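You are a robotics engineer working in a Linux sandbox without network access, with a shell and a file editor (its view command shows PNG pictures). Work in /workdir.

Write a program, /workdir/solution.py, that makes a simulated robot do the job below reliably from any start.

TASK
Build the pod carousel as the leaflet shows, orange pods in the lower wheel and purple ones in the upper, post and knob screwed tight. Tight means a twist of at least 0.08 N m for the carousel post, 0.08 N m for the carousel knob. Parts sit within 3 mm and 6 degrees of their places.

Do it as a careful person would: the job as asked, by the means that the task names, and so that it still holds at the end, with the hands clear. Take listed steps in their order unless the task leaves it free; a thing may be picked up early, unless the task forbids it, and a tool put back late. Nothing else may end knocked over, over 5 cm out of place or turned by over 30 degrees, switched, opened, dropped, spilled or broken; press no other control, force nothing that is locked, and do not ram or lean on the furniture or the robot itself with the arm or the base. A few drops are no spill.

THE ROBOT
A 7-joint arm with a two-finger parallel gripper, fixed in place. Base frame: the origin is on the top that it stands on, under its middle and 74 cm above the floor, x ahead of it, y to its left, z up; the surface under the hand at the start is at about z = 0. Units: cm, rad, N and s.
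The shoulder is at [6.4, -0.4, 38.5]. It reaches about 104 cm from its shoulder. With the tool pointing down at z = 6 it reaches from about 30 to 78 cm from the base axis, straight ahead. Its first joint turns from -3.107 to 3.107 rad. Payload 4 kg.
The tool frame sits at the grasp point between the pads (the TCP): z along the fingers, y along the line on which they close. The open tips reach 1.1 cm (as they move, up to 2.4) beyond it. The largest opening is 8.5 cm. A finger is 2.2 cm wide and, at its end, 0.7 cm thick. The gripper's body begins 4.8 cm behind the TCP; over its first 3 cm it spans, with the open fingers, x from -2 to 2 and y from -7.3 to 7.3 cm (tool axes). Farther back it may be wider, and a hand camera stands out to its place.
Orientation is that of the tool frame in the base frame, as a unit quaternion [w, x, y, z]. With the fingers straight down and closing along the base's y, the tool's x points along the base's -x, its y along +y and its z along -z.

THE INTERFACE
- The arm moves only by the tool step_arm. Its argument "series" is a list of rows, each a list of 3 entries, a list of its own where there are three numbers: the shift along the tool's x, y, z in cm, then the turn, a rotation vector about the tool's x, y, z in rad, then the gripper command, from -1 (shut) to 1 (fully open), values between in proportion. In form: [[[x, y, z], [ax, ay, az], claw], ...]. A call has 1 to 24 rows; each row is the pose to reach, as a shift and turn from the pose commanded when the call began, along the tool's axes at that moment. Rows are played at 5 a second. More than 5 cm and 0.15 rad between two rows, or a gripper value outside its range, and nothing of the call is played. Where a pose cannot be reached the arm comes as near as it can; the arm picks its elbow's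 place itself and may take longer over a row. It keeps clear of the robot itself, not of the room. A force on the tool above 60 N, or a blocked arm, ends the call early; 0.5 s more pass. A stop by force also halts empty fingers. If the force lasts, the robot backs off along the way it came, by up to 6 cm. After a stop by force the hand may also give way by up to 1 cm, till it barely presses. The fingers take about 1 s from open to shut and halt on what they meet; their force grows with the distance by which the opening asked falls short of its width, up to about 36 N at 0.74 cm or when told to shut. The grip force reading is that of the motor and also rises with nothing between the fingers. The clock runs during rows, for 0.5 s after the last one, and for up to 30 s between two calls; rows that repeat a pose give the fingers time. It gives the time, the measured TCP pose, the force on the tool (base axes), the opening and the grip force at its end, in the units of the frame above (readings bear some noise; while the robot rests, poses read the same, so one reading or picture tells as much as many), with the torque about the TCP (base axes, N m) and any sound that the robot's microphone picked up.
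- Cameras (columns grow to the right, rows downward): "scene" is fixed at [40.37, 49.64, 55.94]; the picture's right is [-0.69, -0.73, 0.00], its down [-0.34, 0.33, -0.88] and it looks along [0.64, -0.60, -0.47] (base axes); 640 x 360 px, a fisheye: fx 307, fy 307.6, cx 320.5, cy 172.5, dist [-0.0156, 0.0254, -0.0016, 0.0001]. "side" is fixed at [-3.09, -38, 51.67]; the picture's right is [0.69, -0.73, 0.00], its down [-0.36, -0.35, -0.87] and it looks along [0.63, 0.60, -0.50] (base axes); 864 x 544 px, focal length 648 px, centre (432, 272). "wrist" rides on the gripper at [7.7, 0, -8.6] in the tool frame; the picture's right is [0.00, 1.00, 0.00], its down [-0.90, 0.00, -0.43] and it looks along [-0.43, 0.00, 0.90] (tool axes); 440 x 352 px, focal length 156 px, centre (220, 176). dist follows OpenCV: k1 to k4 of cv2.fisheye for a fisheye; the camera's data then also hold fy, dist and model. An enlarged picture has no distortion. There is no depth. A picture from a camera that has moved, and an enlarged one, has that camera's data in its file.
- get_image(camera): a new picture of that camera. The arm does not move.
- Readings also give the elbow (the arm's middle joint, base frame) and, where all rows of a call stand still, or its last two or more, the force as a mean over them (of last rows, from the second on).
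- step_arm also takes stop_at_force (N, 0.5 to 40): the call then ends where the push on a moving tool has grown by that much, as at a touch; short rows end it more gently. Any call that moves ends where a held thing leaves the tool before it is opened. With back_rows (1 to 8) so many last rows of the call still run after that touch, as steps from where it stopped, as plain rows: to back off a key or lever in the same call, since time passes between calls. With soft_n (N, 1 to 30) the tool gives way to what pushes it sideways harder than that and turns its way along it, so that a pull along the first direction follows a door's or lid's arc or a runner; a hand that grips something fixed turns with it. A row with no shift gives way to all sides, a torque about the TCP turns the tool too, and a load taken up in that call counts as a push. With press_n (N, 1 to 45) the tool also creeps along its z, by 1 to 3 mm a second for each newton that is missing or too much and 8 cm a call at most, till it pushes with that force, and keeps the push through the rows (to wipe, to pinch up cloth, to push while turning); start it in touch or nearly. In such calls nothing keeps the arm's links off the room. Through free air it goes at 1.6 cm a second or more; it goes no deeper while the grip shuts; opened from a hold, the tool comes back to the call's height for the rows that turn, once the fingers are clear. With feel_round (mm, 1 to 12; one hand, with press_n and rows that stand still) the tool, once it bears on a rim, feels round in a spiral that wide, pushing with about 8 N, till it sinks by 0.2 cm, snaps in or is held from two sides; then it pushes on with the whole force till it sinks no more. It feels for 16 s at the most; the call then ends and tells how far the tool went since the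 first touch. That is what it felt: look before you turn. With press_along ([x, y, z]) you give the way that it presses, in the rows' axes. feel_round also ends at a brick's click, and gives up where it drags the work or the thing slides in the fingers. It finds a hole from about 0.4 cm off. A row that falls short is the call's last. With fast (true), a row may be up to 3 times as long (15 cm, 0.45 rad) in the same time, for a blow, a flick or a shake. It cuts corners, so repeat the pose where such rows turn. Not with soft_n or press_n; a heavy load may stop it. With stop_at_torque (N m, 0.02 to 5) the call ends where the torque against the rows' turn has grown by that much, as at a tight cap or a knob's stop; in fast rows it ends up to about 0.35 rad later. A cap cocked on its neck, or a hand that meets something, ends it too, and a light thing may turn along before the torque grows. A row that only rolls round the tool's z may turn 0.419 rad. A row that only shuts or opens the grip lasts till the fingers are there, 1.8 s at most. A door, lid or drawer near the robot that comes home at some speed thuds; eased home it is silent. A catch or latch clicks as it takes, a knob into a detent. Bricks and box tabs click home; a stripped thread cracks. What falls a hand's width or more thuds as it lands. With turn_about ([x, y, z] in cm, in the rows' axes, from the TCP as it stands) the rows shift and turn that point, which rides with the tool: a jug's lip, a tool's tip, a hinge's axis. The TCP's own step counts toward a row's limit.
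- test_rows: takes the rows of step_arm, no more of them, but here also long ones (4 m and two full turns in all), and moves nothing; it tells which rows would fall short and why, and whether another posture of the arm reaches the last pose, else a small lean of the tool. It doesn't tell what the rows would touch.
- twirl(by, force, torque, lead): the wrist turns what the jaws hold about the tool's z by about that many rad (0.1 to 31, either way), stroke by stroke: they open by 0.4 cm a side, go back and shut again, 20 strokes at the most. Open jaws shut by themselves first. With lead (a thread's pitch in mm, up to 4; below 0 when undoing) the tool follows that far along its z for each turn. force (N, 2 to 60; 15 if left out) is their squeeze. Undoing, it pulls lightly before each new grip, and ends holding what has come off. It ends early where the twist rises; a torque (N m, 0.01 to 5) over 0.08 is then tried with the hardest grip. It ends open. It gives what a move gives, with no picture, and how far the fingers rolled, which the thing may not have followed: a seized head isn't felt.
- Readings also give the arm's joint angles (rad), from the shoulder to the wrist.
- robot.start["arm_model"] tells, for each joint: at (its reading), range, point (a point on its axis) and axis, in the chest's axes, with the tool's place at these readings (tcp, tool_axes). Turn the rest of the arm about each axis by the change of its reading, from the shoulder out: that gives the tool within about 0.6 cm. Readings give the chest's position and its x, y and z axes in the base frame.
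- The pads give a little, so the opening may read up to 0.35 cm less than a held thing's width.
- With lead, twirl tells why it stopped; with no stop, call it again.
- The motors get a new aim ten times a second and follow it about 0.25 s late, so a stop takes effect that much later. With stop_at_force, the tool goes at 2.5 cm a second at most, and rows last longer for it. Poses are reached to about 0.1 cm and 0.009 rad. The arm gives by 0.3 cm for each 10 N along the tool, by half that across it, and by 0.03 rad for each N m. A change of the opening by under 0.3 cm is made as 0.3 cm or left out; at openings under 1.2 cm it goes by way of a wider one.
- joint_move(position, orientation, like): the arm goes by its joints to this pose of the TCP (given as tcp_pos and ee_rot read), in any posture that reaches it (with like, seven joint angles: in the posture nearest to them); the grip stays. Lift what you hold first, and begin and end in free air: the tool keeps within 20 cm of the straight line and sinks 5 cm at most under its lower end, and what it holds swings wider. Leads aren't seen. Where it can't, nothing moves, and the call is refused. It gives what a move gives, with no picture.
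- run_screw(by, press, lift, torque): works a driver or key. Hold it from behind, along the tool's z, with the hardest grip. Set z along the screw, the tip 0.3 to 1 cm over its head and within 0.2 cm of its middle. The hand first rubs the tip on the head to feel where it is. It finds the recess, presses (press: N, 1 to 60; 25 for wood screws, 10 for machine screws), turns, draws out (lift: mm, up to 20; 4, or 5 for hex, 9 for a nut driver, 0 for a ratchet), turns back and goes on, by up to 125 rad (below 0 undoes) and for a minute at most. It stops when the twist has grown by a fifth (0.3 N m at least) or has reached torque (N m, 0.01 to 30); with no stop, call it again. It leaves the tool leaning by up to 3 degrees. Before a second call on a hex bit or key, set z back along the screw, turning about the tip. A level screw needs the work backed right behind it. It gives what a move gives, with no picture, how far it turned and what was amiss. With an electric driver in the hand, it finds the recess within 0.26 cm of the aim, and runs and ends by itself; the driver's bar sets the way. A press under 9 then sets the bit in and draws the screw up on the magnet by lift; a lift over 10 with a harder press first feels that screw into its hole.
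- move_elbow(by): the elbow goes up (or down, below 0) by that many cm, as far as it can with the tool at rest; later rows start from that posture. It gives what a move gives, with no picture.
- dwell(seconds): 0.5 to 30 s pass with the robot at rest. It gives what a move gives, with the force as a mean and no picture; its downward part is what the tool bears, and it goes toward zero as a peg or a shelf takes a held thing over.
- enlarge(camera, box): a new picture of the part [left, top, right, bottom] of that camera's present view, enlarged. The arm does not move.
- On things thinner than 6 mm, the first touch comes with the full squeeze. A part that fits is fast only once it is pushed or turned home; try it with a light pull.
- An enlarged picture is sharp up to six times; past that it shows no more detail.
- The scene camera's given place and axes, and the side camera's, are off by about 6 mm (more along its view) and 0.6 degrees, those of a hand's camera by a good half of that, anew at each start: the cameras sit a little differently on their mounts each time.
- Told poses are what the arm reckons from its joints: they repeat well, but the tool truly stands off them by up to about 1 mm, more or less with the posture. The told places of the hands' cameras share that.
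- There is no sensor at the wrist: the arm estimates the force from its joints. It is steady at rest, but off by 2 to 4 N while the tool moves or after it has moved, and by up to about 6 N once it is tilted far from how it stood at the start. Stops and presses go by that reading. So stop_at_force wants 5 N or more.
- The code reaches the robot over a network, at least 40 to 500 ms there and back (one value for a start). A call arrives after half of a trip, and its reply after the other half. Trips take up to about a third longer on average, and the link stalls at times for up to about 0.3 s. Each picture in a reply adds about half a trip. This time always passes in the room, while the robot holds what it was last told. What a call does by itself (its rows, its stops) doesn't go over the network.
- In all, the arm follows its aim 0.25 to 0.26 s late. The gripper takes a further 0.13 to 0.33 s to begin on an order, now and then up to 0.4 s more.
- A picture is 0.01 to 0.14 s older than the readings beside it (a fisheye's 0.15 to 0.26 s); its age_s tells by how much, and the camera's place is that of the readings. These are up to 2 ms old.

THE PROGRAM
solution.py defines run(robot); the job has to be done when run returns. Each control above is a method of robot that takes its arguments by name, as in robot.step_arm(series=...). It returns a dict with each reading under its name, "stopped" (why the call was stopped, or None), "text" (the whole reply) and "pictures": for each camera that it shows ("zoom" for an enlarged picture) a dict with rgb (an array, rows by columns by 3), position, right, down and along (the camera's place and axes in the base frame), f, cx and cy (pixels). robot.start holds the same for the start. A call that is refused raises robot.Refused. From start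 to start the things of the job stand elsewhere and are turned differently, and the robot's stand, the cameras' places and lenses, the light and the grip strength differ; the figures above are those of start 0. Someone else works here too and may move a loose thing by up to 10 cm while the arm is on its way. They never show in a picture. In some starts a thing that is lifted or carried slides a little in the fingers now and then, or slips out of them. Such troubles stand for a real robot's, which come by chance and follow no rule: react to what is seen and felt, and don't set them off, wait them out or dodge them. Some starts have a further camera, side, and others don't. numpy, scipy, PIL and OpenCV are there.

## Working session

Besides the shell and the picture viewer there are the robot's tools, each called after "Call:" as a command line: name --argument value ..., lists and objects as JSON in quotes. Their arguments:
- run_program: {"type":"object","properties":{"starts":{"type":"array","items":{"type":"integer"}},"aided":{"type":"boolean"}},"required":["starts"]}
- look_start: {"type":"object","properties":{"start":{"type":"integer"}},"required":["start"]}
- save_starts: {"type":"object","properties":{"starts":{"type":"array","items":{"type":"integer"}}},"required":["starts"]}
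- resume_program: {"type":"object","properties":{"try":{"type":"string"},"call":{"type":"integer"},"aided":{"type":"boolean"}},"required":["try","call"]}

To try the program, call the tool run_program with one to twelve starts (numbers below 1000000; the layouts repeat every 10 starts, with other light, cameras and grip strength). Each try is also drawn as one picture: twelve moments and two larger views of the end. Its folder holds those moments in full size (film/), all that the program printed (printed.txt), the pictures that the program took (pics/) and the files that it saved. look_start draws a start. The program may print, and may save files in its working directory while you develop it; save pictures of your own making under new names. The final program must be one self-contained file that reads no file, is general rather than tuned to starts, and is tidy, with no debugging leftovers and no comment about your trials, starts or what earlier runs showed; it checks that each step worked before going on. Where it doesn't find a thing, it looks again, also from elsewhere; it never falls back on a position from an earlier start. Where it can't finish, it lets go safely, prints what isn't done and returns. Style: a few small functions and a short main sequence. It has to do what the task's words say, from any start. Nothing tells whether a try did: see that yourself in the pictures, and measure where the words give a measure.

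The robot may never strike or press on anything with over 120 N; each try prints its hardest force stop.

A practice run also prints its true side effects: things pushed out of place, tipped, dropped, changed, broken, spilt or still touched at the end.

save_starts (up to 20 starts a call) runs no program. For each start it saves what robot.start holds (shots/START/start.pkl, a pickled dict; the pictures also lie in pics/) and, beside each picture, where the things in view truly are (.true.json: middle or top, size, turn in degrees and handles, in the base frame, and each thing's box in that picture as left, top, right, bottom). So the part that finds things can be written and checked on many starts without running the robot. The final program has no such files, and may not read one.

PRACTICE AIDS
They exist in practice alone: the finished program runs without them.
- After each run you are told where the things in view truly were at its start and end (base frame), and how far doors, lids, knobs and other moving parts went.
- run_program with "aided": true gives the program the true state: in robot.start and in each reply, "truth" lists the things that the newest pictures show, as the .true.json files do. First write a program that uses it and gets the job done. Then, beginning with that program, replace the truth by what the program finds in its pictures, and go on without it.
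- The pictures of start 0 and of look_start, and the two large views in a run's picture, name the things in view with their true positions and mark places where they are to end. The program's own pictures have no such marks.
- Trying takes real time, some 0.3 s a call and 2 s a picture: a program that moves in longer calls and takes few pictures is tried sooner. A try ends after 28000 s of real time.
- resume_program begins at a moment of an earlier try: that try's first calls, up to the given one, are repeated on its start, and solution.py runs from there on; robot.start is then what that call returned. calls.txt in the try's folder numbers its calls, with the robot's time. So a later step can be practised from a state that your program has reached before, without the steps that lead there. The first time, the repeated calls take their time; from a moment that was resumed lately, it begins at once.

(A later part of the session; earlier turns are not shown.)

```bash
cd /workdir && sed -n 1,420p solution.py
```

```text
"""Builds the pod carousel, finding its parts with the wrist camera. Lengths are in cm, angles in rad."""
from collections import Counter
from contextlib import suppress
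from dataclasses import dataclass, replace
from functools import lru_cache
from itertools import product

import cv2
import numpy as np
from numpy.linalg import inv, norm
from scipy.ndimage import binary_fill_holes, map_coordinates
from scipy.optimize import least_squares, minimize
from scipy.spatial import KDTree
from scipy.spatial.transform import Rotation

X, Y, Z = np.eye(3)
DEG = np.pi / 180


class GiveUp(Exception):
    """The job cannot go on."""


class Retry(Exception):
    """A step went wrong and has to begin again."""


# ---------------------------------------------------------------- poses (4 x 4 matrices, also in stacks)

def shift(v):
    v = np.asarray(v, float)
    pose = np.tile(np.eye(4), v.shape[:-1] + (1, 1))
    pose[..., :3, 3] = v
    return pose


def turn(axis, angle=1.0):
    v = np.asarray(angle, float)[..., None] * axis
    pose = shift(0 * v)
    pose[..., :3, :3] = Rotation.from_rotvec(v.reshape(-1, 3)).as_matrix().reshape(v.shape + (3,))
    return pose


def up(height):
    return shift(np.asarray(height, float)[..., None] * Z)


def carry(pose, points):
    return np.asarray(points) @ pose[..., :3, :3].swapaxes(-1, -2) + pose[..., None, :3, 3]


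def place_of(pose):
    return pose[..., :3, 3]


def rotvec(pose):
    return Rotation.from_matrix(pose[:3, :3]).as_rotvec()


def heading(v):
    return np.arctan2(v[..., 1], v[..., 0])


def circle(count):
    angle = np.arange(count) * 2 * np.pi / count
    return np.stack([np.cos(angle), np.sin(angle), 0 * angle], 1)


# ---------------------------------------------------------------- the parts

class Shape:
    """A part made of turned bodies, each given by its section as (radius, height) corners, anticlockwise.

    rests: the tilts in degrees at which it can lie, the usual one first.
    grip: how far up its axis it is held and how wide it is there. grip_over: the same when it stands on its head.
    least: how well it has to match a picture to count as seen.
    """

    def __init__(self, name, colour, section, rests=(0,), grip=None, grip_over=None, least=0.33, cup=None):
        self.name, self.colour, self.rests, self.grip, self.grip_over = name, colour, rests, grip, grip_over or grip
        bodies = [(np.zeros(3), section)] + [(at, cup) for at in (CUPS if cup else ())]
        self.height, self.least = max(z for _, z in section), least
        self.cones = np.array([[*at[:2], *a, *b] for at, s in bodies for a, b in zip(s, s[1:] + s[:1]) if a[0] + b[0]])
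        rims = [self.rim(at, *corners) for at, s in bodies for corners in zip(s[-1:] + s, s, s[1:] + s[:1]) if corners[1][0]]
        self.rims = [np.concatenate(column) for column in zip(*rims)]
        self.pieces = [np.vstack([[x, y, 0] + r * circle(20) + z * Z for r, z in ((r0, z0), (r1, z1))])
                       for x, y, r0, z0, r1, z1 in self.cones if z1 > z0]
        self.pieces += [box((0, 3), (-0.5, 0.5), (0, 0.8)) @ turn(Z, k * 90 * DEG)[:3, :3] for k in range(4 if cup else 0)]
        self.hull = np.vstack(self.pieces)
        self.radius = norm(self.hull[:, :2], axis=1).max()

    @staticmethod
    def rim(at, before, corner, after):
        """Points round a corner of the section, their tangents, the normals on both sides and whether it is sharp."""
        ring = circle(max(16, int(30 * corner[0])))
        sides = [np.subtract(b, a) / norm(np.subtract(b, a)) for a, b in ((before, corner), (corner, after))]
        sharp = np.full(len(ring), sides[0] @ sides[1] < 0.8)
        return (at + corner[0] * ring + corner[1] * Z, np.cross(Z, ring), *(dz * ring - dr * Z for dr, dz in sides), sharp)

    def outline(self, eye):
        """Points and tangents of the edges that face an eye, all in the part's frame."""
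        points, tangents, first, second, sharp = self.rims
        front = [((eye - points) * normal).sum(1) > 0 for normal in (first, second)]
        shown = (front[0] != front[1]) | (sharp & front[0])
        points, tangents = [points[shown]], [tangents[shown]]
        for x, y, r0, z0, r1, z1 in self.cones:
            v = eye - [x, y, z0]
            cosine = ((z1 - z0) * r0 + (r1 - r0) * v[2]) / ((z1 - z0) * norm(v[:2]) + 1e-9)
            if z1 > z0 and abs(cosine) < 1:
                count = int(np.ceil(np.hypot(r1 - r0, z1 - z0) / 0.2))
                for angle in heading(v) + np.arccos(cosine) * np.array([-1, 1]):
                    out = np.cos(angle) * X + np.sin(angle) * Y
                    side = (r1 - r0) * out + (z1 - z0) * Z
                    points.append([x, y, z0] + r0 * out + np.outer((np.arange(count) + 0.5) / count, side))
                    tangents.append(np.tile(side / norm(side), (count, 1)))
        return np.vstack(points), np.vstack(tangents)

    def hides(self, points, eye):
        """Which of the points the part hides from an eye, all in the part's frame."""
        x, y, r0, z0, r1, z1 = self.cones.T[:, None]
        way = (eye - points) / norm(eye - points, axis=1, keepdims=True)
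        px, py, pz, dx, dy, dz = (column[:, None] for column in (*points.T, *way.T))
        px, py, pz, dr, dh = px - x, py - y, pz - z0, r1 - r0, z1 - z0 + 1e-4
        radius, growth = r0 - 0.02 * np.sign(z1 - z0) + pz * dr / dh, dz * dr / dh
        a, b, c = dx * dx + dy * dy - growth ** 2, px * dx + py * dy - radius * growth, px * px + py * py - radius ** 2
        with np.errstate(invalid='ignore', divide='ignore'):
            far = (np.sqrt(b * b - a * c) * np.array([-1, 1])[:, None, None] - b) / a
            along = (pz + far * dz) / dh
            return ((far > 0.1) & (along > 0) & (along < 1)).any((0, 2))


def box(*spans):
    return np.array(list(product(*spans)), float)


def pillar(x, y, radius, height):
    return np.vstack([[x, y, z] + radius * circle(24) for z in (0, height)])


def tube(radius, height):
    return [(0.74, 0), (radius, 0), (radius, height), (0.74, height)]


def pod(name, colour):
    section = [(0, 0), (1.82, 0), (2.28, 4.32), (2.52, 4.32), (2.52, 4.42), (0, 4.42)]
    return Shape(name, colour, section, (0, 82, 180), (3.7, 4.8), (3.2, 4.55), least=0.42)


CUPS = 5.5 * circle(4)
FOOT = Shape('foot', 'black', [(0, 0), (5.8, 0), (6, 0.3), (6, 1), (1.6, 1.85), (0.4, 1.85), (0.4, 2.8), (0, 2.8)])
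POST = Shape('post', 'grey', [(0, 0), (1.48, 0), (1.48, 1.4), (0.69, 1.4), (0.69, 11.77), (0.51, 12.1), (0.26, 12.1),
                              (0.26, 13.1), (0, 13.1)], (94, 0), (9, 1.4))
BEARING = Shape('bearing', 'brass', tube(1.88, 1.2), (0,), (0.6, 3.8))
WHEEL = Shape('wheel', 'green', tube(1.39, 2.4), (0,), (1.8, 2.8),
              cup=[(0, 0), (2.44, 0), (2.6, 1.62), (2.29, 1.62), (2.1, 0.37), (0, 0.37)])
SLEEVE = Shape('sleeve', 'grey', tube(1.3, 4.4), (0, 90), (2.8, 2.6))
KNOB = Shape('knob', 'black', [(0, 0), (1, 0), (1, 1.2), (0.83, 1.83), (0.83, 2.6), (1.68, 3.13), (1.68, 4.24), (1.41, 4.8),
                               (0, 4.8)], (78, 0, 180), (3.7, 3.4))
PODS = ORANGE, PURPLE = pod('orange pod', 'orange'), pod('purple pod', 'purple')
SHAPES = [FOOT, POST, BEARING, WHEEL, SLEEVE, KNOB, ORANGE, PURPLE]
CAROUSEL = Shape('carousel', None, [(0, 0), (8.1, 0), (8.1, 16), (0, 16)])
LEAFLET = np.array([(-21, 15, 26.4), (-21, 0, 0.4), (21, 0, 0.4), (21, 15, 26.4)])
STAND = box((-21, 21), (0, 19.5), [0])
PLATE = ((-9, 12.1), (-13, 21.7), (6.8, 10))   # the robot's base plate, which overhangs the table


@dataclass(eq=False)
class Thing:
    """A part at a pose. blur: the cm to a pixel where it was last seen. askew: whether it lies on more than the table."""
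    shape: Shape
    pose: np.ndarray
    match: float = 0.0
    blur: float = 9.0
    askew: bool = False

    def point(self, height):
        return carry(self.pose, [height * Z])[0]

    @property
    def middle(self):
        return self.point(self.shape.height / 2)

    @property
    def lying(self):
        return abs(self.pose[2, 2]) < 0.7

    @property
    def grip(self):
        return self.shape.grip if self.pose[2, 2] > -0.7 else self.shape.grip_over

    @property
    def pieces(self):
        return [carry(self.pose, piece) for piece in self.shape.pieces]

    def hides(self, points, eye):
        back = inv(self.pose)
        return self.shape.hides(carry(back, points), carry(back, [eye])[0])


def pieces_of(things):
    return [piece for thing in things for piece in thing.pieces]


def resting(shape, tilt, yaw, xy):
    """The part lying on the table, its middle over xy. A pod on its side sinks a little, as its rim gives."""
    pose, sink = turn(Z, yaw) @ turn(Y, tilt * DEG) @ up(-shape.height / 2), 0.1 * (shape in PODS and tilt % 180 > 0)
    return Thing(shape, shift([*xy[:2], -carry(pose, shape.hull)[:, 2].min() - sink]) @ pose)


# ---------------------------------------------------------------- the hand

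LENS = shift([7.7, 0, -8.6]) @ turn(Y, -25.58 * DEG) @ turn(Z, 90 * DEG)
FOCAL, WIDE, HIGH = 156, 440, 352


def tip(opening):
    """How far the finger tips reach beyond the TCP."""
    return np.sqrt(5.75 ** 2 - (opening / 2 - 0.55) ** 2) - 3.3


def hand_boxes(opening):
    """The fingers, their links and the palm as spans along the tool's axes."""
    h, t = opening / 2, tip(opening)
    finger = [((-1.1, 1.1), (h, h + 0.7), (t - 3.75, t)), ((-0.8, 0.8), (h + 0.7, h + 1.35), (t - 3.75, t - 0.7)),
              ((-1.4, 1.4), (h, h + 3.2), (t - 5.5, t - 3.4)), ((-1.9, 1.9), (h, 6.3 + opening / 8.5), (-9, t - 5)),
              ((-1.9, 1.9), (0.6 * h, h), (-9, t - 5.6))]
    palm = ((-1.9, 1.9), (-3.7, 3.7), (-9.3, -4.8))
    return [(x, (side * y[0], side * y[1]), z) for side in (-1, 1) for x, y, z in finger] + [palm]


def skin(spans, spacing):
    """Points on the surface of a box."""
    lines = [np.linspace(a, b, int(np.ceil(abs(b - a) / spacing)) + 1) for a, b in spans]
    points = box(*lines)
    return points[np.isclose(points[..., None], spans).any((1, 2))]


@lru_cache(None)
def hand_points(opening):
    """Points on the whole hand, with its cameras and the wrist."""
    fittings = [((-5.5, -3.3), (-1.7, 1.7), (-12.2, -8.7)), ((3.5, 9.8), (-1.4, 1.4), (-12, -8.6)),
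                ((3.5, 7.8), (-4.4, 4.4), (-17, -14.2))]
    wrist = [(3.8 if z > -25 else 5) * circle(16) + z * Z for z in np.arange(-9.4, -36, -1.8)]
    return np.vstack([skin(spans, 0.75 if spans[0][1] < 1.2 else 1.4) for spans in hand_boxes(opening) + fittings] + wrist)


def pointing(yaw, lean):
    """The tool with its fingers down, then leant by lean toward yaw, the side that its camera is on."""
    return turn(Z, yaw) @ turn(Y, -np.asarray(lean)) @ turn(X, np.pi)


# ---------------------------------------------------------------- the arm's joints, with the elbow up

SHOULDER, UPPER_ARM, FOREARM, HAND = np.array([6.0, 0, 38.5]), 42.08, 31.43, 30.95


def joints(tool):
    wrist = place_of(tool) - HAND * tool[..., :3, 2] - SHOULDER
    elbow = np.arccos(np.clip(((wrist ** 2).sum(-1) - UPPER_ARM ** 2 - FOREARM ** 2) / (2 * UPPER_ARM * FOREARM), -1, 1))
    shoulder = (np.arctan2(norm(wrist[..., :2], axis=-1), wrist[..., 2])
                - np.arctan2(FOREARM * np.sin(elbow), UPPER_ARM + FOREARM * np.cos(elbow)))
    rest = turn(Y, -shoulder - elbow) @ turn(Z, -heading(wrist)) @ tool @ turn(Z, np.pi)
    side = np.where(rest[..., 0, 2] < 0, -1, 1)
    roll, bend = -np.arctan2(side * rest[..., 1, 2], side * rest[..., 0, 2]), side * np.arccos(rest[..., 2, 2].clip(-1, 1))
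    twist = -np.arctan2(side * rest[..., 2, 1], -side * rest[..., 2, 0])
    return np.stack([heading(wrist), shoulder, 0 * elbow, elbow, roll, bend, twist], -1)


def tool_at(q):
    q = np.moveaxis(q, -1, 0)
    return (shift(SHOULDER) @ turn(Z, q[0]) @ turn(Y, q[1]) @ up(UPPER_ARM) @ turn(Z, -q[2]) @ turn(Y, q[3]) @ up(FOREARM)
            @ turn(Z, -q[4]) @ turn(Y, q[5]) @ turn(Z, np.pi - q[6]) @ up(HAND))


def strain(tools, rise):
    """The cost of moving straight up by rise from these poses: it grows near limits and the wrist's dead point."""
    heights = np.linspace(0, rise, int(rise / 3) + 2)
    q = joints(up(heights)[:, None] @ tools)
    spare = np.min([q[..., 3] - 0.3, 2.48 - q[..., 3], abs(q[..., 5]) - 0.3, 1.97 - abs(q[..., 5]), 2.1 - q[..., 1],
                    1.75 - q[..., 0], 2.9 + q[..., 0]], (0, 1))
    twist = np.interp(abs(q[..., 6]).max(0), [2.6, 2.85, np.pi], [0, 1, 5])
    smooth = abs(np.diff(np.unwrap(q, axis=0), axis=0)).max((0, 2)) < 0.4
    return np.where(smooth & (spare > 0), 4 * np.maximum(0.25 - spare, 0) + twist, np.inf)


# ---------------------------------------------------------------- pictures

class View:
    """A wrist picture with its camera's pose, as logarithms of brightness, red over green and green over blue."""

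    def __init__(self, picture, tool, opening, mount=np.eye(4), datum=np.eye(4)):
        self.told = shift(picture['position'])
        self.told[:3, :3] = np.transpose([picture['right'], picture['down'], picture['along']])
        self.focal, self.centre = picture['f'], np.array([picture['cx'], picture['cy']]) - 0.5
        self.tool, self.opening, self.camera = tool, opening, datum @ self.told @ mount
        logs = np.log(cv2.GaussianBlur(picture['rgb'].astype(np.float32), (0, 0), 0.7) + 4)
        self.image = np.dstack([logs.mean(2), logs[..., 0] - logs[..., 1], logs[..., 1] - logs[..., 2]])
        self.size = self.image.shape[:2]
        self.slopes = {}

    @property
    def eye(self):
        return place_of(self.camera)

    def project(self, points):
        v = carry(inv(self.camera), points)
        return self.centre + self.focal * v[..., :2] / np.maximum(v[..., 2:], 0.3)

    def on_level(self, pixel, z):
        ray = self.camera[:3, :3] @ [*(pixel - self.centre), self.focal]
        return self.eye + ray * (z - self.eye[2]) / min(ray[2], -1e-3)

    def inside(self, pixels, margin=2):
        return ((pixels > margin) & (pixels < np.array(self.size[::-1]) - 1 - margin)).all(-1)

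    def paint(self, pieces, grow=0):
        """The pixels that these convex pieces cover."""
        mask = np.zeros(self.size, np.uint8)
        for piece in pieces:
            ahead = piece[(piece - self.eye) @ self.camera[:3, 2] > 0.5]
            if len(ahead):
                corners = np.clip(self.project(ahead), -3000, 3000) * 16
                cv2.fillConvexPoly(mask, cv2.convexHull(corners.astype(np.int32)), 1, cv2.LINE_8, 4)
        return widen(mask, grow)

    def hand_mask(self):
        return self.paint([carry(self.tool, box(*spans)) for spans in hand_boxes(self.opening)], 0.045 * self.focal)

    def behind_robot(self, points):
        back = inv(self.tool)
        return (behind(carry(back, points), carry(back, [self.eye])[0], hand_boxes(self.opening))
                | behind(points, self.eye, [PLATE]))

    def edge(self, pixels, normals, blur):
        """From 0 to 1: how plain a step in colour lies across the normals at these pixels."""
        if blur not in self.slopes:
            smooth = cv2.GaussianBlur(self.image * np.float32([1, 2.5, 2]), (0, 0), blur)
            self.slopes[blur] = [cv2.Sobel(smooth, -1, k, 1 - k, scale=(blur + 0.5) / 3.2) for k in (1, 0)]
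        pixels = pixels.astype(np.float32)
        change = sum(cv2.remap(slope, pixels, None, cv2.INTER_LINEAR) * normals[:, k, None].astype(np.float32)
                     for k, slope in enumerate(self.slopes[blur]))
        step = np.sqrt(np.einsum('ijk,ijk->ij', change, change))
        return step / (step + 0.6)


def behind(points, eye, boxes):
    """Which of the points the boxes hide from an eye."""
    points = points[:, None, :, None]
    with np.errstate(invalid='ignore', divide='ignore'):
        cuts = (np.array(boxes) - points) / (eye[:, None] - points)
    return (np.maximum(cuts.min(3).max(2), 0) < np.minimum(cuts.max(3).min(2), 1)).any(1)


def disc(radius):
    return cv2.getStructuringElement(cv2.MORPH_ELLIPSE, (2 * int(round(radius)) + 1,) * 2)


def widen(mask, pixels):
    return cv2.dilate(mask.astype(np.uint8), disc(pixels)) > 0


def across(ways):
    return ways[:, ::-1] * [1, -1] / (norm(ways, axis=1, keepdims=True) + 1e-12)


def visible_edges(view, things, others=()):
    """The things' edge points that the view shows, their normals in the picture, and their share of all edge points."""
    points, ahead = [], []
    for thing in things:
        at, tangent = thing.shape.outline(carry(inv(thing.pose), [view.eye])[0])
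        points.append(carry(thing.pose, at))
        ahead.append(carry(thing.pose, at + 0.01 * tangent))
    some = slice(None, None, sum(map(len, points)) // 500 + 1)
    points, ahead = np.vstack(points)[some], np.vstack(ahead)[some]
    own = ~np.any([thing.hides(points, view.eye) for thing in things], 0)
    points, ahead = points[own], ahead[own]
    pixels = view.project(points)
    shown = view.inside(pixels) & ~view.behind_robot(points)
    for other in others:
        shown &= ~other.hides(points, view.eye)
    return points[shown], across((view.project(ahead) - pixels)[shown]), shown.sum() / max(len(shown), 1)


def fit(view, things, slack, others=(), axes=np.eye(4)):
    """Moves the things, as one body, onto the view's edges. Returns how well they then match.

    slack: how far they may be off, as three shifts and three turns along the axes.
    """
    random = np.random.default_rng(0)
    slack = np.array(slack, float)
    spread = np.diag(slack)
    for _ in range(5):
        points, normals, _ = visible_edges(view, things, others)
        if len(points) < 20:
            return 0.0
        frame = shift(things[0].middle - place_of(axes)) @ axes
        pixels = view.project(points)
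        nudges = frame @ shift(np.eye(6, 3) * 1e-4) @ turn(np.eye(6, 3, -3) * 1e-4) @ inv(frame)
        motion = (view.project(carry(nudges, points)) - pixels) / 1e-4
        best = np.zeros(6)
        for _ in range(3):
            tries = best + random.standard_normal((200, 6)) @ spread
            moves = np.tensordot(tries, motion, 1)
            reach = (moves * normals).sum(2).std(0).mean()
            blur = 2.0 ** np.clip(np.round(np.log2(reach / 2 + 1e-6)), 0, 3)
            elite = tries[np.argsort(-view.edge(pixels + moves, normals, blur).mean(1))[:30]]
            best = elite.mean(0)
            spread = np.linalg.cholesky(0.8 * np.cov(elite.T) + 0.2 * spread.T @ spread + 1e-14 * np.eye(6)).T
        for thing in things:
            thing.pose = frame @ shift(best[:3]) @ turn(best[3:]) @ inv(frame) @ thing.pose
    return match(view, things, others)


def match(view, things, others=()):
    """From 0 to 1: how well the things' edges lie on those of the view."""
    points, normals, _ = visible_edges(view, things, others)
    if len(points) < 20:
        return 0.0
    gap = max(2.0, 0.09 * view.focal / norm(things[0].middle - view.eye))
    before, at, after = view.edge(view.project(points) + np.multiply.outer([-gap, 0, gap], normals), normals, 1.0)
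```

```bash
cd /workdir && cp solution.py tmp/final_024.py
```

```text
(no output)
```

Call:
run_program --starts '[135,136,137,138,139,140,141,142,143,144,145,146]'

```text
start 135: the program ran to its end; ended at 1198 s after 476 calls; force stops 0; side effects: none; picture: runs/024_start135/film.png
truly, at the start (base frame, cm): carousel foot middle [16.2, -51.4, 1.4], turned 127.0 degrees; brass bearing middle [38.3, -78.0, 0.6], turned -26.0 degrees; spacer sleeve middle [-14.7, -36.1, 2.2], turned -77.0 degrees; pod wheel middle [11.3, -67.2, 1.2], turned 180.0 degrees; hazelnut coffee pod middle [33.7, -54.1, 2.2], turned 84.0 degrees; hazelnut coffee pod middle [25.2, -40.9, 2.2], turned -30.0 degrees; hazelnut coffee pod middle [42.0, -57.8, 2.2], turned -74.0 degrees; hazelnut coffee pod middle [46.7, -71.6, 2.2], turned -96.0 degrees; pod wheel middle [-3.5, -49.3, 1.2], turned 176.0 degrees; espresso coffee pod middle [12.1, -23.7, 2.2], turned -111.0 degrees; espresso coffee pod middle [-22.2, -43.4, 2.2], turned -97.0 degrees; espresso coffee pod middle [-11.2, -30.3, 2.2], turned 145.0 degrees; espresso coffee pod middle [7.0, -34.7, 2.2], turned 30.0 degrees; carousel post middle [-6.6, -22.1, 1.1], turned 108.0 degrees; carousel knob middle [28.3, -83.2, 1.5], turned 97.0 degrees
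truly, at the end (base frame, cm): carousel foot middle [16.3, -51.3, 1.4], turned 119.0 degrees; brass bearing middle [16.3, -51.3, 3.8], turned -151.0 degrees; spacer sleeve middle [16.3, -51.3, 9.0], turned -139.0 degrees; pod wheel middle [16.3, -51.3, 12.4], turned -169.0 degrees; hazelnut coffee pod middle [16.9, -56.6, 7.0], turned 151.0 degrees; hazelnut coffee pod middle [15.3, -45.8, 7.0], turned 7.0 degrees; hazelnut coffee pod middle [10.8, -52.1, 7.0], turned -90.0 degrees; hazelnut coffee pod middle [21.6, -50.4, 7.0], turned 161.0 degrees; pod wheel middle [16.3, -51.3, 5.6], turned -172.0 degrees; espresso coffee pod middle [17.2, -56.8, 13.8], turned 162.0 degrees; espresso coffee pod middle [10.8, -52.4, 13.8], turned -64.0 degrees; espresso coffee pod middle [21.6, -50.3, 13.8], turned 82.0 degrees; espresso coffee pod middle [15.2, -46.0, 13.8], turned -15.0 degrees; carousel post middle [16.3, -51.3, 8.4], turned 60.0 degrees; carousel knob middle [16.3, -51.3, 16.3], turned -4.0 degrees; carousel leaflet middle [-10.4, -73.5, 13.3], turned 135.0 degrees
Trying again: the post left the fingers
Trying again: the post slid in the fingers

start 136: the program ran to its end; ended at 1080 s after 447 calls; force stops 0; side effects: none; picture: runs/024_start136/film.png
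truly, at the start (base frame, cm): carousel foot middle [52.3, 11.2, 1.4], turned -129.0 degrees; brass bearing middle [89.4, 12.0, 0.6], turned 97.0 degrees; spacer sleeve middle [30.4, 11.5, 2.2], turned 61.0 degrees; pod wheel middle [67.2, 11.3, 1.2], turned -90.0 degrees; hazelnut coffee pod middle [48.6, 45.6, 2.2], turned 2.0 degrees; hazelnut coffee pod middle [86.5, 30.8, 2.2], turned 171.0 degrees; hazelnut coffee pod middle [56.9, 25.9, 2.2], turned -92.0 degrees; hazelnut coffee pod middle [63.0, 47.8, 2.2], turned 79.0 degrees; pod wheel middle [50.9, -5.0, 1.2], turned -90.0 degrees; espresso coffee pod middle [34.1, 17.7, 2.2], turned -88.0 degrees; espresso coffee pod middle [27.4, -17.1, 2.2], turned -117.0 degrees; espresso coffee pod middle [38.5, -19.9, 2.2], turned -148.0 degrees; espresso coffee pod middle [34.8, -11.8, 2.2], turned 160.0 degrees; carousel post middle [31.9, -1.0, 1.1], turned 57.0 degrees; carousel knob middle [43.0, 27.8, 1.5], turned 22.0 degrees; carousel leaflet middle [73.6, -9.6, 13.3], turned -136.0 degrees
truly, at the end (base frame, cm): carousel foot middle [52.1, 10.4, 1.4], turned -142.0 degrees; brass bearing middle [52.2, 10.4, 3.8], turned 29.0 degrees; spacer sleeve middle [52.2, 10.4, 9.0], turned 111.0 degrees; pod wheel middle [52.2, 10.4, 12.4], turned -21.0 degrees; hazelnut coffee pod middle [50.3, 5.2, 7.0], turned -67.0 degrees; hazelnut coffee pod middle [57.4, 8.3, 7.0], turned -126.0 degrees; hazelnut coffee pod middle [48.0, 12.6, 7.5], turned 122.0 degrees; hazelnut coffee pod middle [54.1, 15.6, 7.0], turned 99.0 degrees; pod wheel middle [52.2, 10.4, 5.6], turned -21.0 degrees; espresso coffee pod middle [47.1, 12.3, 13.8], turned -69.0 degrees; espresso coffee pod middle [54.2, 15.5, 13.8], turned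 -144.0 degrees; espresso coffee pod middle [50.3, 5.3, 13.8], turned -147.0 degrees; espresso coffee pod middle [57.4, 8.3, 13.8], turned 59.0 degrees; carousel post middle [52.1, 10.4, 8.4], turned -144.0 degrees; carousel knob middle [52.1, 10.4, 16.3], turned 149.0 degrees; carousel leaflet middle [73.7, -10.4, 13.3], turned -137.0 degrees

start 137: the program ran to its end; ended at 1077 s after 415 calls; force stops 0; side effects: none; picture: runs/024_start137/film.png
truly, at the start (base frame, cm): carousel foot middle [52.5, 10.4, 1.4], turned -157.0 degrees; brass bearing middle [77.0, 40.5, 0.6], turned 153.0 degrees; spacer sleeve middle [42.4, -19.6, 2.2], turned -13.0 degrees; pod wheel middle [67.2, 11.3, 1.2], turned -90.0 degrees; hazelnut coffee pod middle [72.8, 29.1, 2.2], turned 165.0 degrees; hazelnut coffee pod middle [57.7, 27.5, 2.2], turned 112.0 degrees; hazelnut coffee pod middle [85.0, 16.4, 2.2], turned -154.0 degrees; hazelnut coffee pod middle [61.4, 46.1, 2.2], turned -7.0 degrees; pod wheel middle [50.9, -5.0, 1.2], turned -90.0 degrees; espresso coffee pod middle [28.9, -4.2, 2.2], turned -32.0 degrees; espresso coffee pod middle [16.4, 6.9, 2.2], turned 114.0 degrees; espresso coffee pod middle [37.6, 20.2, 2.2], turned 124.0 degrees; espresso coffee pod middle [34.9, -16.0, 2.2], turned -156.0 degrees; carousel post middle [45.3, 39.4, 1.1], turned -60.0 degrees; carousel knob middle [46.2, 22.8, 1.5], turned -170.0 degrees; carousel leaflet middle [72.3, -12.1, 13.3], turned -134.0 degrees
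truly, at the end (base frame, cm): carousel foot middle [52.6, 10.3, 1.4], turned -163.0 degrees; brass bearing middle [52.5, 10.3, 3.8], turned 32.0 degrees; spacer sleeve middle [52.5, 10.3, 9.0], turned -73.0 degrees; pod wheel middle [52.5, 10.3, 12.4], turned -140.0 degrees; hazelnut coffee pod middle [49.0, 14.6, 7.0], turned -127.0 degrees; hazelnut coffee pod middle [48.3, 6.8, 7.0], turned -145.0 degrees; hazelnut coffee pod middle [56.6, 13.8, 7.0], turned 141.0 degrees; hazelnut coffee pod middle [56.0, 6.2, 7.0], turned 22.0 degrees; pod wheel middle [52.5, 10.3, 5.6], turned -50.0 degrees; espresso coffee pod middle [56.0, 6.1, 13.8], turned -99.0 degrees; espresso coffee pod middle [56.8, 13.8, 13.8], turned -155.0 degrees; espresso coffee pod middle [48.9, 14.6, 13.8], turned 130.0 degrees; espresso coffee pod middle [48.3, 6.8, 13.8], turned -170.0 degrees; carousel post middle [52.6, 10.3, 8.4], turned -132.0 degrees; carousel knob middle [52.6, 10.3, 16.3], turned -91.0 degrees; carousel leaflet middle [72.3, -12.1, 13.3], turned -134.0 degrees

start 138: the program ran to its end; ended at 1122 s after 459 calls; force stops 0; side effects: none; picture: runs/024_start138/film.png
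truly, at the start (base frame, cm): carousel foot middle [48.3, 18.2, 1.4], turned -127.0 degrees; brass bearing middle [62.8, 41.7, 0.6], turned -133.0 degrees; spacer sleeve middle [19.9, 10.9, 2.2], turned -113.0 degrees; pod wheel middle [69.0, 22.5, 1.2], turned -76.0 degrees; hazelnut coffee pod middle [34.3, 16.4, 2.2], turned 136.0 degrees; hazelnut coffee pod middle [90.1, 28.2, 2.2], turned 120.0 degrees; hazelnut coffee pod middle [70.0, 34.1, 2.2], turned -137.0 degrees; hazelnut coffee pod middle [80.9, 32.5, 2.2], turned -121.0 degrees; pod wheel middle [50.9, 2.1, 1.2], turned -90.0 degrees; espresso coffee pod middle [23.8, 24.3, 2.2], turned -145.0 degrees; espresso coffee pod middle [34.1, -8.9, 2.2], turned 152.0 degrees; espresso coffee pod middle [41.0, 33.8, 2.2], turned -160.0 degrees; espresso coffee pod middle [31.0, -1.7, 2.2], turned 40.0 degrees; carousel post middle [28.0, 6.9, 1.1], turned -174.0 degrees; carousel knob middle [54.7, 31.4, 1.5], turned -65.0 degrees; carousel leaflet middle [71.2, -5.8, 13.3], turned -134.0 degrees
truly, at the end (base frame, cm): carousel foot middle [48.2, 18.3, 1.4], turned -131.0 degrees; brass bearing middle [48.2, 18.3, 3.8], turned 169.0 degrees; spacer sleeve middle [48.3, 18.4, 9.0], turned -30.0 degrees; pod wheel middle [48.3, 18.3, 12.4], turned -107.0 degrees; hazelnut coffee pod middle [42.9, 19.8, 7.0], turned 77.0 degrees; hazelnut coffee pod middle [53.5, 16.8, 7.0], turned -177.0 degrees; hazelnut coffee pod middle [46.6, 13.0, 7.0], turned 127.0 degrees; hazelnut coffee pod middle [49.9, 23.5, 7.0], turned 126.0 degrees; pod wheel middle [48.2, 18.3, 5.6], turned -107.0 degrees; espresso coffee pod middle [46.6, 12.9, 13.8], turned -125.0 degrees; espresso coffee pod middle [53.6, 16.8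, 13.8], turned 110.0 degrees; espresso coffee pod middle [49.9, 23.6, 13.8], turned -162.0 degrees; espresso coffee pod middle [43.0, 19.9, 13.8], turned 89.0 degrees; carousel post middle [48.2, 18.3, 8.4], turned 101.0 degrees; carousel knob middle [48.2, 18.3, 16.3], turned 108.0 degrees; carousel leaflet middle [71.2, -5.8, 13.3], turned -134.0 degrees

start 139: the program ran to its end; ended at 1314 s after 473 calls; force stops 0; side effects: none; picture: runs/024_start139/film.png
truly, at the start (base frame, cm): carousel foot middle [42.4, -6.9, 1.4], turned -33.0 degrees; brass bearing middle [17.1, 21.8, 0.6], turned 60.0 degrees; spacer sleeve middle [50.0, -16.3, 2.2], turned 163.0 degrees; pod wheel middle [37.4, 15.5, 1.2], turned -61.0 degrees; hazelnut coffee pod middle [34.5, -17.9, 2.2], turned -160.0 degrees; hazelnut coffee pod middle [17.0, 1.3, 2.2], turned 128.0 degrees; hazelnut coffee pod middle [29.5, 34.9, 2.2], turned -40.0 degrees; hazelnut coffee pod middle [20.7, 9.3, 2.2], turned -129.0 degrees; pod wheel middle [62.2, -8.1, 1.2], turned 24.0 degrees; espresso coffee pod middle [51.9, -33.2, 2.2], turned -37.0 degrees; espresso coffee pod middle [45.0, -27.4, 2.2], turned 48.0 degrees; espresso coffee pod middle [64.8, -36.4, 2.2], turned -61.0 degrees; espresso coffee pod middle [79.3, -3.0, 2.2], turned 179.0 degrees; carousel post middle [24.6, -0.2, 1.1], turned 138.0 degrees; carousel knob middle [27.2, -9.9, 1.5], turned -44.0 degrees; carousel leaflet middle [64.6, 20.2, 13.3], turned -45.0 degrees
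truly, at the end (base frame, cm): carousel foot middle [42.3, -7.0, 1.4], turned -38.0 degrees; brass bearing middle [42.3, -7.0, 3.8], turned 106.0 degrees; spacer sleeve middle [42.2, -7.0, 9.0], turned 154.0 degrees; pod wheel middle [42.3, -7.0, 12.4], turned -48.0 degrees; hazelnut coffee pod middle [38.3, -10.7, 7.0], turned -153.0 degrees; hazelnut coffee pod middle [38.6, -2.9, 7.0], turned -173.0 degrees; hazelnut coffee pod middle [46.3, -3.4, 7.0], turned -91.0 degrees; hazelnut coffee pod middle [46.0, -11.0, 7.0], turned 131.0 degrees; pod wheel middle [42.3, -7.0, 5.6], turned 42.0 degrees; espresso coffee pod middle [38.2, -10.7, 13.8], turned -115.0 degrees; espresso coffee pod middle [38.6, -2.9, 13.8], turned 93.0 degrees; espresso coffee pod middle [46.4, -3.3, 13.8], turned -37.0 degrees; espresso coffee pod middle [46.0, -11.1, 13.8], turned -155.0 degrees; carousel post middle [42.3, -7.0, 8.4], turned 97.0 degrees; carousel knob middle [42.3, -7.0, 16.3], turned 93.0 degrees; carousel leaflet middle [64.6, 20.2, 13.3], turned -45.0 degrees
Trying again: the purple pod left the fingers

start 140: the program ran to its end; ended at 1139 s after 424 calls; force stops 0; side effects: none; picture: runs/024_start140/film.png
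truly, at the start (base frame, cm): carousel foot middle [52.9, 17.2, 1.4], turned -134.0 degrees; brass bearing middle [62.6, 43.4, 0.6], turned 23.0 degrees; spacer sleeve middle [55.5, -16.4, 2.2], turned 103.0 degrees; pod wheel middle [74.3, 18.4, 1.2], turned -90.0 degrees; hazelnut coffee pod middle [86.8, 36.0, 2.2], turned 4.0 degrees; hazelnut coffee pod middle [74.7, 50.1, 2.2], turned 119.0 degrees; hazelnut coffee pod middle [67.1, 37.2, 2.2], turned -85.0 degrees; hazelnut coffee pod middle [50.5, 35.8, 2.2], turned 111.0 degrees; pod wheel middle [58.0, 2.1, 1.2], turned -90.0 degrees; espresso coffee pod middle [35.3, 1.3, 2.2], turned -113.0 degrees; espresso coffee pod middle [48.5, -12.1, 2.2], turned -151.0 degrees; espresso coffee pod middle [25.0, 25.5, 2.2], turned -85.0 degrees; espresso coffee pod middle [30.3, -9.3, 2.2], turned 129.0 degrees; carousel post middle [35.7, 19.5, 1.1], turned -82.0 degrees; carousel knob middle [61.6, 27.5, 1.5], turned -74.0 degrees; nylon bush middle [27.2, -20.2, 0.5], turned -135.0 degrees
truly, at the end (base frame, cm): carousel foot middle [52.9, 17.0, 1.4], turned -147.0 degrees; brass bearing middle [53.0, 16.9, 3.8], turned -60.0 degrees; spacer sleeve middle [52.9, 17.0, 9.0], turned 123.0 degrees; pod wheel middle [53.0, 17.0, 12.4], turned -54.0 degrees; hazelnut coffee pod middle [56.2, 12.6, 7.0], turned 64.0 degrees; hazelnut coffee pod middle [57.4, 20.2, 7.0], turned -32.0 degrees; hazelnut coffee pod middle [49.7, 21.5, 7.0], turned -130.0 degrees; hazelnut coffee pod middle [48.5, 13.8, 7.0], turned 37.0 degrees; pod wheel middle [52.9, 17.0, 5.6], turned -54.0 degrees; espresso coffee pod middle [49.8, 21.5, 13.8], turned -176.0 degrees; espresso coffee pod middle [48.6, 13.8, 13.8], turned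 -148.0 degrees; espresso coffee pod middle [57.4, 20.2, 13.8], turned -14.0 degrees; espresso coffee pod middle [56.2, 12.7, 13.8], turned 112.0 degrees; carousel post middle [52.9, 17.0, 8.4], turned -53.0 degrees; carousel knob middle [52.9, 17.0, 16.3], turned 93.0 degrees; carousel leaflet middle [79.6, -3.2, 13.3], turned -135.0 degrees

start 141: the program ran to its end; ended at 1023 s after 421 calls; force stops 0; side effects: none; picture: runs/024_start141/film.png
truly, at the start (base frame, cm): carousel foot middle [51.3, 12.0, 1.4], turned -141.0 degrees; brass bearing middle [78.1, 23.1, 0.6], turned -4.0 degrees; spacer sleeve middle [26.1, -8.9, 2.2], turned -101.0 degrees; pod wheel middle [67.2, 11.3, 1.2], turned -90.0 degrees; hazelnut coffee pod middle [80.3, 44.6, 2.2], turned -35.0 degrees; hazelnut coffee pod middle [47.6, 26.4, 2.2], turned -31.0 degrees; hazelnut coffee pod middle [47.4, 42.7, 2.2], turned -48.0 degrees; hazelnut coffee pod middle [62.1, 42.2, 2.2], turned 44.0 degrees; pod wheel middle [50.9, -4.9, 1.2], turned -90.0 degrees; espresso coffee pod middle [22.8, 19.1, 2.2], turned 87.0 degrees; espresso coffee pod middle [27.1, 3.2, 2.2], turned -122.0 degrees; espresso coffee pod middle [44.5, -23.1, 2.2], turned 160.0 degrees; espresso coffee pod middle [26.2, -20.2, 2.2], turned 141.0 degrees; carousel post middle [36.3, 21.4, 1.1], turned 175.0 degrees; carousel knob middle [60.5, 29.4, 1.5], turned 136.0 degrees
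truly, at the end (base frame, cm): carousel foot middle [51.4, 11.9, 1.4], turned -152.0 degrees; brass bearing middle [51.4, 11.8, 3.8], turned -61.0 degrees; spacer sleeve middle [51.4, 11.9, 9.0], turned 177.0 degrees; pod wheel middle [51.4, 11.8, 12.4], turned -144.0 degrees; hazelnut coffee pod middle [54.6, 7.4, 7.0], turned -8.0 degrees; hazelnut coffee pod middle [47.0, 8.5, 7.0], turned 94.0 degrees; hazelnut coffee pod middle [48.2, 16.2, 7.0], turned -51.0 degrees; hazelnut coffee pod middle [55.9, 15.1, 7.0], turned -21.0 degrees; pod wheel middle [51.4, 11.8, 5.6], turned -54.0 degrees; espresso coffee pod middle [48.2, 16.3, 13.8], turned 119.0 degrees; espresso coffee pod middle [55.8, 15.1, 13.8], turned -60.0 degrees; espresso coffee pod middle [54.6, 7.4, 13.8], turned -149.0 degrees; espresso coffee pod middle [47.0, 8.6, 13.8], turned -119.0 degrees; carousel post middle [51.4, 11.9, 8.4], turned -114.0 degrees; carousel knob middle [51.4, 11.9, 16.3], turned 96.0 degrees; carousel leaflet middle [72.5, -10.3, 13.3], turned -135.0 degrees

start 142: the program ran to its end; ended at 1157 s after 488 calls; force stops 0; side effects: none; picture: runs/024_start142/film.png
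truly, at the start (base frame, cm): carousel foot middle [52.8, 22.6, 1.4], turned -133.0 degrees; brass bearing middle [74.1, 46.9, 0.6], turned -169.0 degrees; spacer sleeve middle [37.9, 16.2, 2.2], turned 26.0 degrees; pod wheel middle [70.7, 21.9, 1.2], turned -90.0 degrees; hazelnut coffee pod middle [59.9, 34.5, 2.2], turned -168.0 degrees; hazelnut coffee pod middle [51.7, 39.5, 2.2], turned -140.0 degrees; hazelnut coffee pod middle [86.0, 43.8, 2.2], turned -154.0 degrees; hazelnut coffee pod middle [63.2, 50.3, 2.2], turned 164.0 degrees; pod wheel middle [53.5, 4.9, 1.2], turned -98.0 degrees; espresso coffee pod middle [30.7, 22.6, 2.2], turned 89.0 degrees; espresso coffee pod middle [52.0, -16.5, 2.2], turned -122.0 degrees; espresso coffee pod middle [36.2, 29.0, 2.2], turned 13.0 degrees; espresso coffee pod middle [26.7, 11.4, 2.2], turned 157.0 degrees; carousel post middle [34.9, -7.9, 1.1], turned -123.0 degrees; carousel knob middle [45.0, 34.1, 1.5], turned 151.0 degrees; carousel leaflet middle [76.1, 0.3, 13.3], turned -135.0 degrees
truly, at the end (base frame, cm): carousel foot middle [52.9, 22.5, 1.4], turned -144.0 degrees; brass bearing middle [53.0, 22.5, 3.8], turned 107.0 degrees; spacer sleeve middle [52.9, 22.5, 9.0], turned 24.0 degrees; pod wheel middle [52.9, 22.5, 12.4], turned -80.0 degrees; hazelnut coffee pod middle [53.8, 17.1, 7.0], turned 174.0 degrees; hazelnut coffee pod middle [47.5, 21.6, 7.0], turned 106.0 degrees; hazelnut coffee pod middle [51.9, 27.9, 7.0], turned 102.0 degrees; hazelnut coffee pod middle [58.3, 23.4, 7.0], turned -114.0 degrees; pod wheel middle [52.9, 22.5, 5.6], turned -80.0 degrees; espresso coffee pod middle [52.1, 27.9, 13.8], turned 151.0 degrees; espresso coffee pod middle [53.9, 17.1, 13.8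], turned -86.0 degrees; espresso coffee pod middle [47.5, 21.6, 13.8], turned -23.0 degrees; espresso coffee pod middle [58.3, 23.4, 13.8], turned 168.0 degrees; carousel post middle [52.9, 22.5, 8.4], turned -75.0 degrees; carousel knob middle [52.9, 22.5, 16.3], turned 88.0 degrees; carousel leaflet middle [76.1, 0.3, 13.3], turned -135.0 degrees
Trying again: the post slid in the fingers

start 143: the program ran to its end; ended at 1020 s after 427 calls; force stops 0; side effects: none; picture: runs/024_start143/film.png
truly, at the start (base frame, cm): carousel foot middle [52.0, 20.8, 1.4], turned -132.0 degrees; brass bearing middle [49.7, 49.3, 0.6], turned -158.0 degrees; spacer sleeve middle [33.5, -10.2, 2.2], turned -44.0 degrees; pod wheel middle [67.2, 18.4, 1.2], turned -90.0 degrees; hazelnut coffee pod middle [90.3, 27.7, 2.2], turned 166.0 degrees; hazelnut coffee pod middle [80.9, 35.0, 2.2], turned -22.0 degrees; hazelnut coffee pod middle [38.6, 29.1, 2.2], turned 80.0 degrees; hazelnut coffee pod middle [72.9, 37.3, 2.2], turned 139.0 degrees; pod wheel middle [44.5, -1.1, 1.2], turned 39.0 degrees; espresso coffee pod middle [29.7, 24.6, 2.2], turned -115.0 degrees; espresso coffee pod middle [24.8, 15.0, 2.2], turned -45.0 degrees; espresso coffee pod middle [25.3, 2.4, 2.2], turned -27.0 degrees; espresso coffee pod middle [35.6, -17.7, 2.2], turned 88.0 degrees; carousel post middle [38.7, 13.2, 1.1], turned -21.0 degrees; carousel knob middle [61.1, 43.8, 1.5], turned -29.0 degrees
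truly, at the end (base frame, cm): carousel foot middle [52.0, 20.7, 1.4], turned -137.0 degrees; brass bearing middle [52.1, 20.7, 3.8], turned 141.0 degrees; spacer sleeve middle [52.1, 20.7, 9.0], turned 3.0 degrees; pod wheel middle [52.1, 20.7, 12.4], turned -156.0 degrees; hazelnut coffee pod middle [49.7, 25.6, 7.0], turned 104.0 degrees; hazelnut coffee pod middle [54.5, 15.8, 7.0], turned 110.0 degrees; hazelnut coffee pod middle [47.1, 18.2, 7.0], turned 27.0 degrees; hazelnut coffee pod middle [57.0, 23.1, 7.0], turned -142.0 degrees; pod wheel middle [52.1, 20.7, 5.6], turned 116.0 degrees; espresso coffee pod middle [47.1, 18.4, 13.8], turned -111.0 degrees; espresso coffee pod middle [49.9, 25.6, 13.8], turned 36.0 degrees; espresso coffee pod middle [57.2, 23.0, 13.8], turned -127.0 degrees; espresso coffee pod middle [54.3, 15.7, 13.8], turned 55.0 degrees; carousel post middle [52.0, 20.7, 8.4], turned -76.0 degrees; carousel knob middle [52.0, 20.7, 16.3], turned 117.0 degrees; carousel leaflet middle [73.4, -4.3, 13.3], turned -135.0 degrees
Trying again: the post slid in the fingers

start 144: the program ran to its end; ended at 1164 s after 432 calls; force stops 0; side effects: none; picture: runs/024_start144/film.png
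truly, at the start (base frame, cm): carousel foot middle [39.7, -3.9, 1.4], turned -42.0 degrees; brass bearing middle [12.6, 30.9, 0.6], turned 110.0 degrees; spacer sleeve middle [70.3, -21.2, 2.2], turned -7.0 degrees; pod wheel middle [41.7, 14.1, 1.2], turned 0.0 degrees; hazelnut coffee pod middle [21.6, 0.7, 2.2], turned 99.0 degrees; hazelnut coffee pod middle [15.9, 16.4, 2.2], turned -19.0 degrees; hazelnut coffee pod middle [32.4, 31.2, 2.2], turned 163.0 degrees; hazelnut coffee pod middle [22.3, 24.5, 2.2], turned 41.0 degrees; pod wheel middle [58.0, -2.1, 1.2], turned 0.0 degrees; espresso coffee pod middle [65.1, -38.3, 2.2], turned -39.0 degrees; espresso coffee pod middle [44.4, -16.6, 2.2], turned -157.0 degrees; espresso coffee pod middle [46.2, -28.9, 2.2], turned 22.0 degrees; espresso coffee pod middle [36.2, -22.1, 2.2], turned 82.0 degrees; carousel post middle [24.5, -14.0, 1.1], turned -59.0 degrees; carousel knob middle [28.4, 4.6, 1.5], turned -121.0 degrees
truly, at the end (base frame, cm): carousel foot middle [39.6, -4.0, 1.4], turned -42.0 degrees; brass bearing middle [39.6, -4.0, 3.8], turned 168.0 degrees; spacer sleeve middle [39.6, -4.0, 9.0], turned 53.0 degrees; pod wheel middle [39.6, -4.0, 12.4], turned -35.0 degrees; hazelnut coffee pod middle [36.4, -8.5, 7.0], turned -82.0 degrees; hazelnut coffee pod middle [35.1, -0.7, 7.0], turned 82.0 degrees; hazelnut coffee pod middle [42.8, 0.5, 7.0], turned 131.0 degrees; hazelnut coffee pod middle [44.1, -7.1, 7.0], turned -42.0 degrees; pod wheel middle [39.6, -4.0, 5.6], turned -35.0 degrees; espresso coffee pod middle [44.2, -7.1, 13.8], turned -88.0 degrees; espresso coffee pod middle [42.8, 0.5, 13.8], turned -142.0 degrees; espresso coffee pod middle [36.6, -8.5, 13.8], turned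 15.0 degrees; espresso coffee pod middle [35.1, -0.8, 13.8], turned 92.0 degrees; carousel post middle [39.6, -4.0, 8.4], turned -81.0 degrees; carousel knob middle [39.6, -4.0, 16.3], turned 97.0 degrees; carousel leaflet middle [63.9, 20.0, 13.3], turned -44.0 degrees

start 145: the program ran to its end; ended at 1175 s after 458 calls; force stops 0; side effects: none; picture: runs/024_start145/film.png
truly, at the start (base frame, cm): carousel foot middle [16.2, -51.4, 1.4], turned 127.0 degrees; brass bearing middle [38.3, -78.0, 0.6], turned -26.0 degrees; spacer sleeve middle [-14.7, -36.1, 2.2], turned -77.0 degrees; pod wheel middle [11.3, -67.2, 1.2], turned 180.0 degrees; hazelnut coffee pod middle [33.7, -54.1, 2.2], turned 84.0 degrees; hazelnut coffee pod middle [25.2, -40.9, 2.2], turned -30.0 degrees; hazelnut coffee pod middle [42.0, -57.8, 2.2], turned -74.0 degrees; hazelnut coffee pod middle [46.7, -71.6, 2.2], turned -96.0 degrees; pod wheel middle [-3.5, -49.3, 1.2], turned 176.0 degrees; espresso coffee pod middle [12.1, -23.7, 2.2], turned -111.0 degrees; espresso coffee pod middle [-22.2, -43.4, 2.2], turned -97.0 degrees; espresso coffee pod middle [-11.2, -30.3, 2.2], turned 145.0 degrees; espresso coffee pod middle [7.0, -34.7, 2.2], turned 30.0 degrees; carousel post middle [-6.6, -22.1, 1.1], turned 108.0 degrees; carousel knob middle [28.3, -83.2, 1.5], turned 97.0 degrees
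truly, at the end (base frame, cm): carousel foot middle [16.3, -51.5, 1.4], turned 117.0 degrees; brass bearing middle [16.3, -51.5, 3.8], turned -102.0 degrees; spacer sleeve middle [16.3, -51.5, 9.0], turned -43.0 degrees; pod wheel middle [16.3, -51.5, 12.4], turned 115.0 degrees; hazelnut coffee pod middle [21.3, -49.2, 7.0], turned 95.0 degrees; hazelnut coffee pod middle [13.9, -46.6, 7.0], turned 23.0 degrees; hazelnut coffee pod middle [11.3, -53.8, 7.0], turned -71.0 degrees; hazelnut coffee pod middle [18.5, -56.5, 7.0], turned 158.0 degrees; pod wheel middle [16.3, -51.5, 5.6], turned -155.0 degrees; espresso coffee pod middle [18.6, -56.5, 13.8], turned -71.0 degrees; espresso coffee pod middle [11.4, -53.9, 13.8], turned -67.0 degrees; espresso coffee pod middle [21.4, -49.3, 13.8], turned 99.0 degrees; espresso coffee pod middle [14.1, -46.5, 13.8], turned -33.0 degrees; carousel post middle [16.3, -51.5, 8.4], turned -171.0 degrees; carousel knob middle [16.3, -51.5, 16.3], turned -50.0 degrees; carousel leaflet middle [-10.4, -73.5, 13.3], turned 135.0 degrees

start 146: the program ran to its end; ended at 1078 s after 427 calls; force stops 0; side effects: none; picture: runs/024_start146/film.png
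truly, at the start (base frame, cm): carousel foot middle [52.3, 11.2, 1.4], turned -129.0 degrees; brass bearing middle [89.4, 12.0, 0.6], turned 97.0 degrees; spacer sleeve middle [30.4, 11.5, 2.2], turned 61.0 degrees; pod wheel middle [67.2, 11.3, 1.2], turned -90.0 degrees; hazelnut coffee pod middle [48.6, 45.6, 2.2], turned 2.0 degrees; hazelnut coffee pod middle [86.5, 30.8, 2.2], turned 171.0 degrees; hazelnut coffee pod middle [56.9, 25.9, 2.2], turned -92.0 degrees; hazelnut coffee pod middle [63.0, 47.8, 2.2], turned 79.0 degrees; pod wheel middle [50.9, -5.0, 1.2], turned -90.0 degrees; espresso coffee pod middle [34.1, 17.7, 2.2], turned -88.0 degrees; espresso coffee pod middle [27.4, -17.1, 2.2], turned -117.0 degrees; espresso coffee pod middle [38.5, -19.9, 2.2], turned -148.0 degrees; espresso coffee pod middle [34.8, -11.8, 2.2], turned 160.0 degrees; carousel post middle [31.9, -1.0, 1.1], turned 57.0 degrees; carousel knob middle [43.0, 27.8, 1.5], turned 22.0 degrees; carousel leaflet middle [73.6, -9.6, 13.3], turned -136.0 degrees
truly, at the end (base frame, cm): carousel foot middle [52.2, 11.1, 1.4], turned -135.0 degrees; brass bearing middle [52.2, 11.0, 3.8], turned 44.0 degrees; spacer sleeve middle [52.2, 11.0, 9.0], turned 121.0 degrees; pod wheel middle [52.3, 11.1, 12.4], turned -138.0 degrees; hazelnut coffee pod middle [56.3, 14.7, 7.0], turned -62.0 degrees; hazelnut coffee pod middle [55.9, 7.1, 7.0], turned -147.0 degrees; hazelnut coffee pod middle [48.3, 7.4, 7.0], turned 57.0 degrees; hazelnut coffee pod middle [48.5, 15.2, 7.0], turned 139.0 degrees; pod wheel middle [52.2, 11.0, 5.6], turned -48.0 degrees; espresso coffee pod middle [48.6, 15.2, 13.8], turned -45.0 degrees; espresso coffee pod middle [56.3, 14.9, 13.8], turned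 -10.0 degrees; espresso coffee pod middle [48.1, 7.4, 13.8], turned -98.0 degrees; espresso coffee pod middle [56.1, 7.0, 13.8], turned -122.0 degrees; carousel post middle [52.2, 11.1, 8.4], turned 102.0 degrees; carousel knob middle [52.2, 11.1, 16.3], turned -94.0 degrees; carousel leaflet middle [73.5, -10.2, 13.3], turned -136.0 degrees
```

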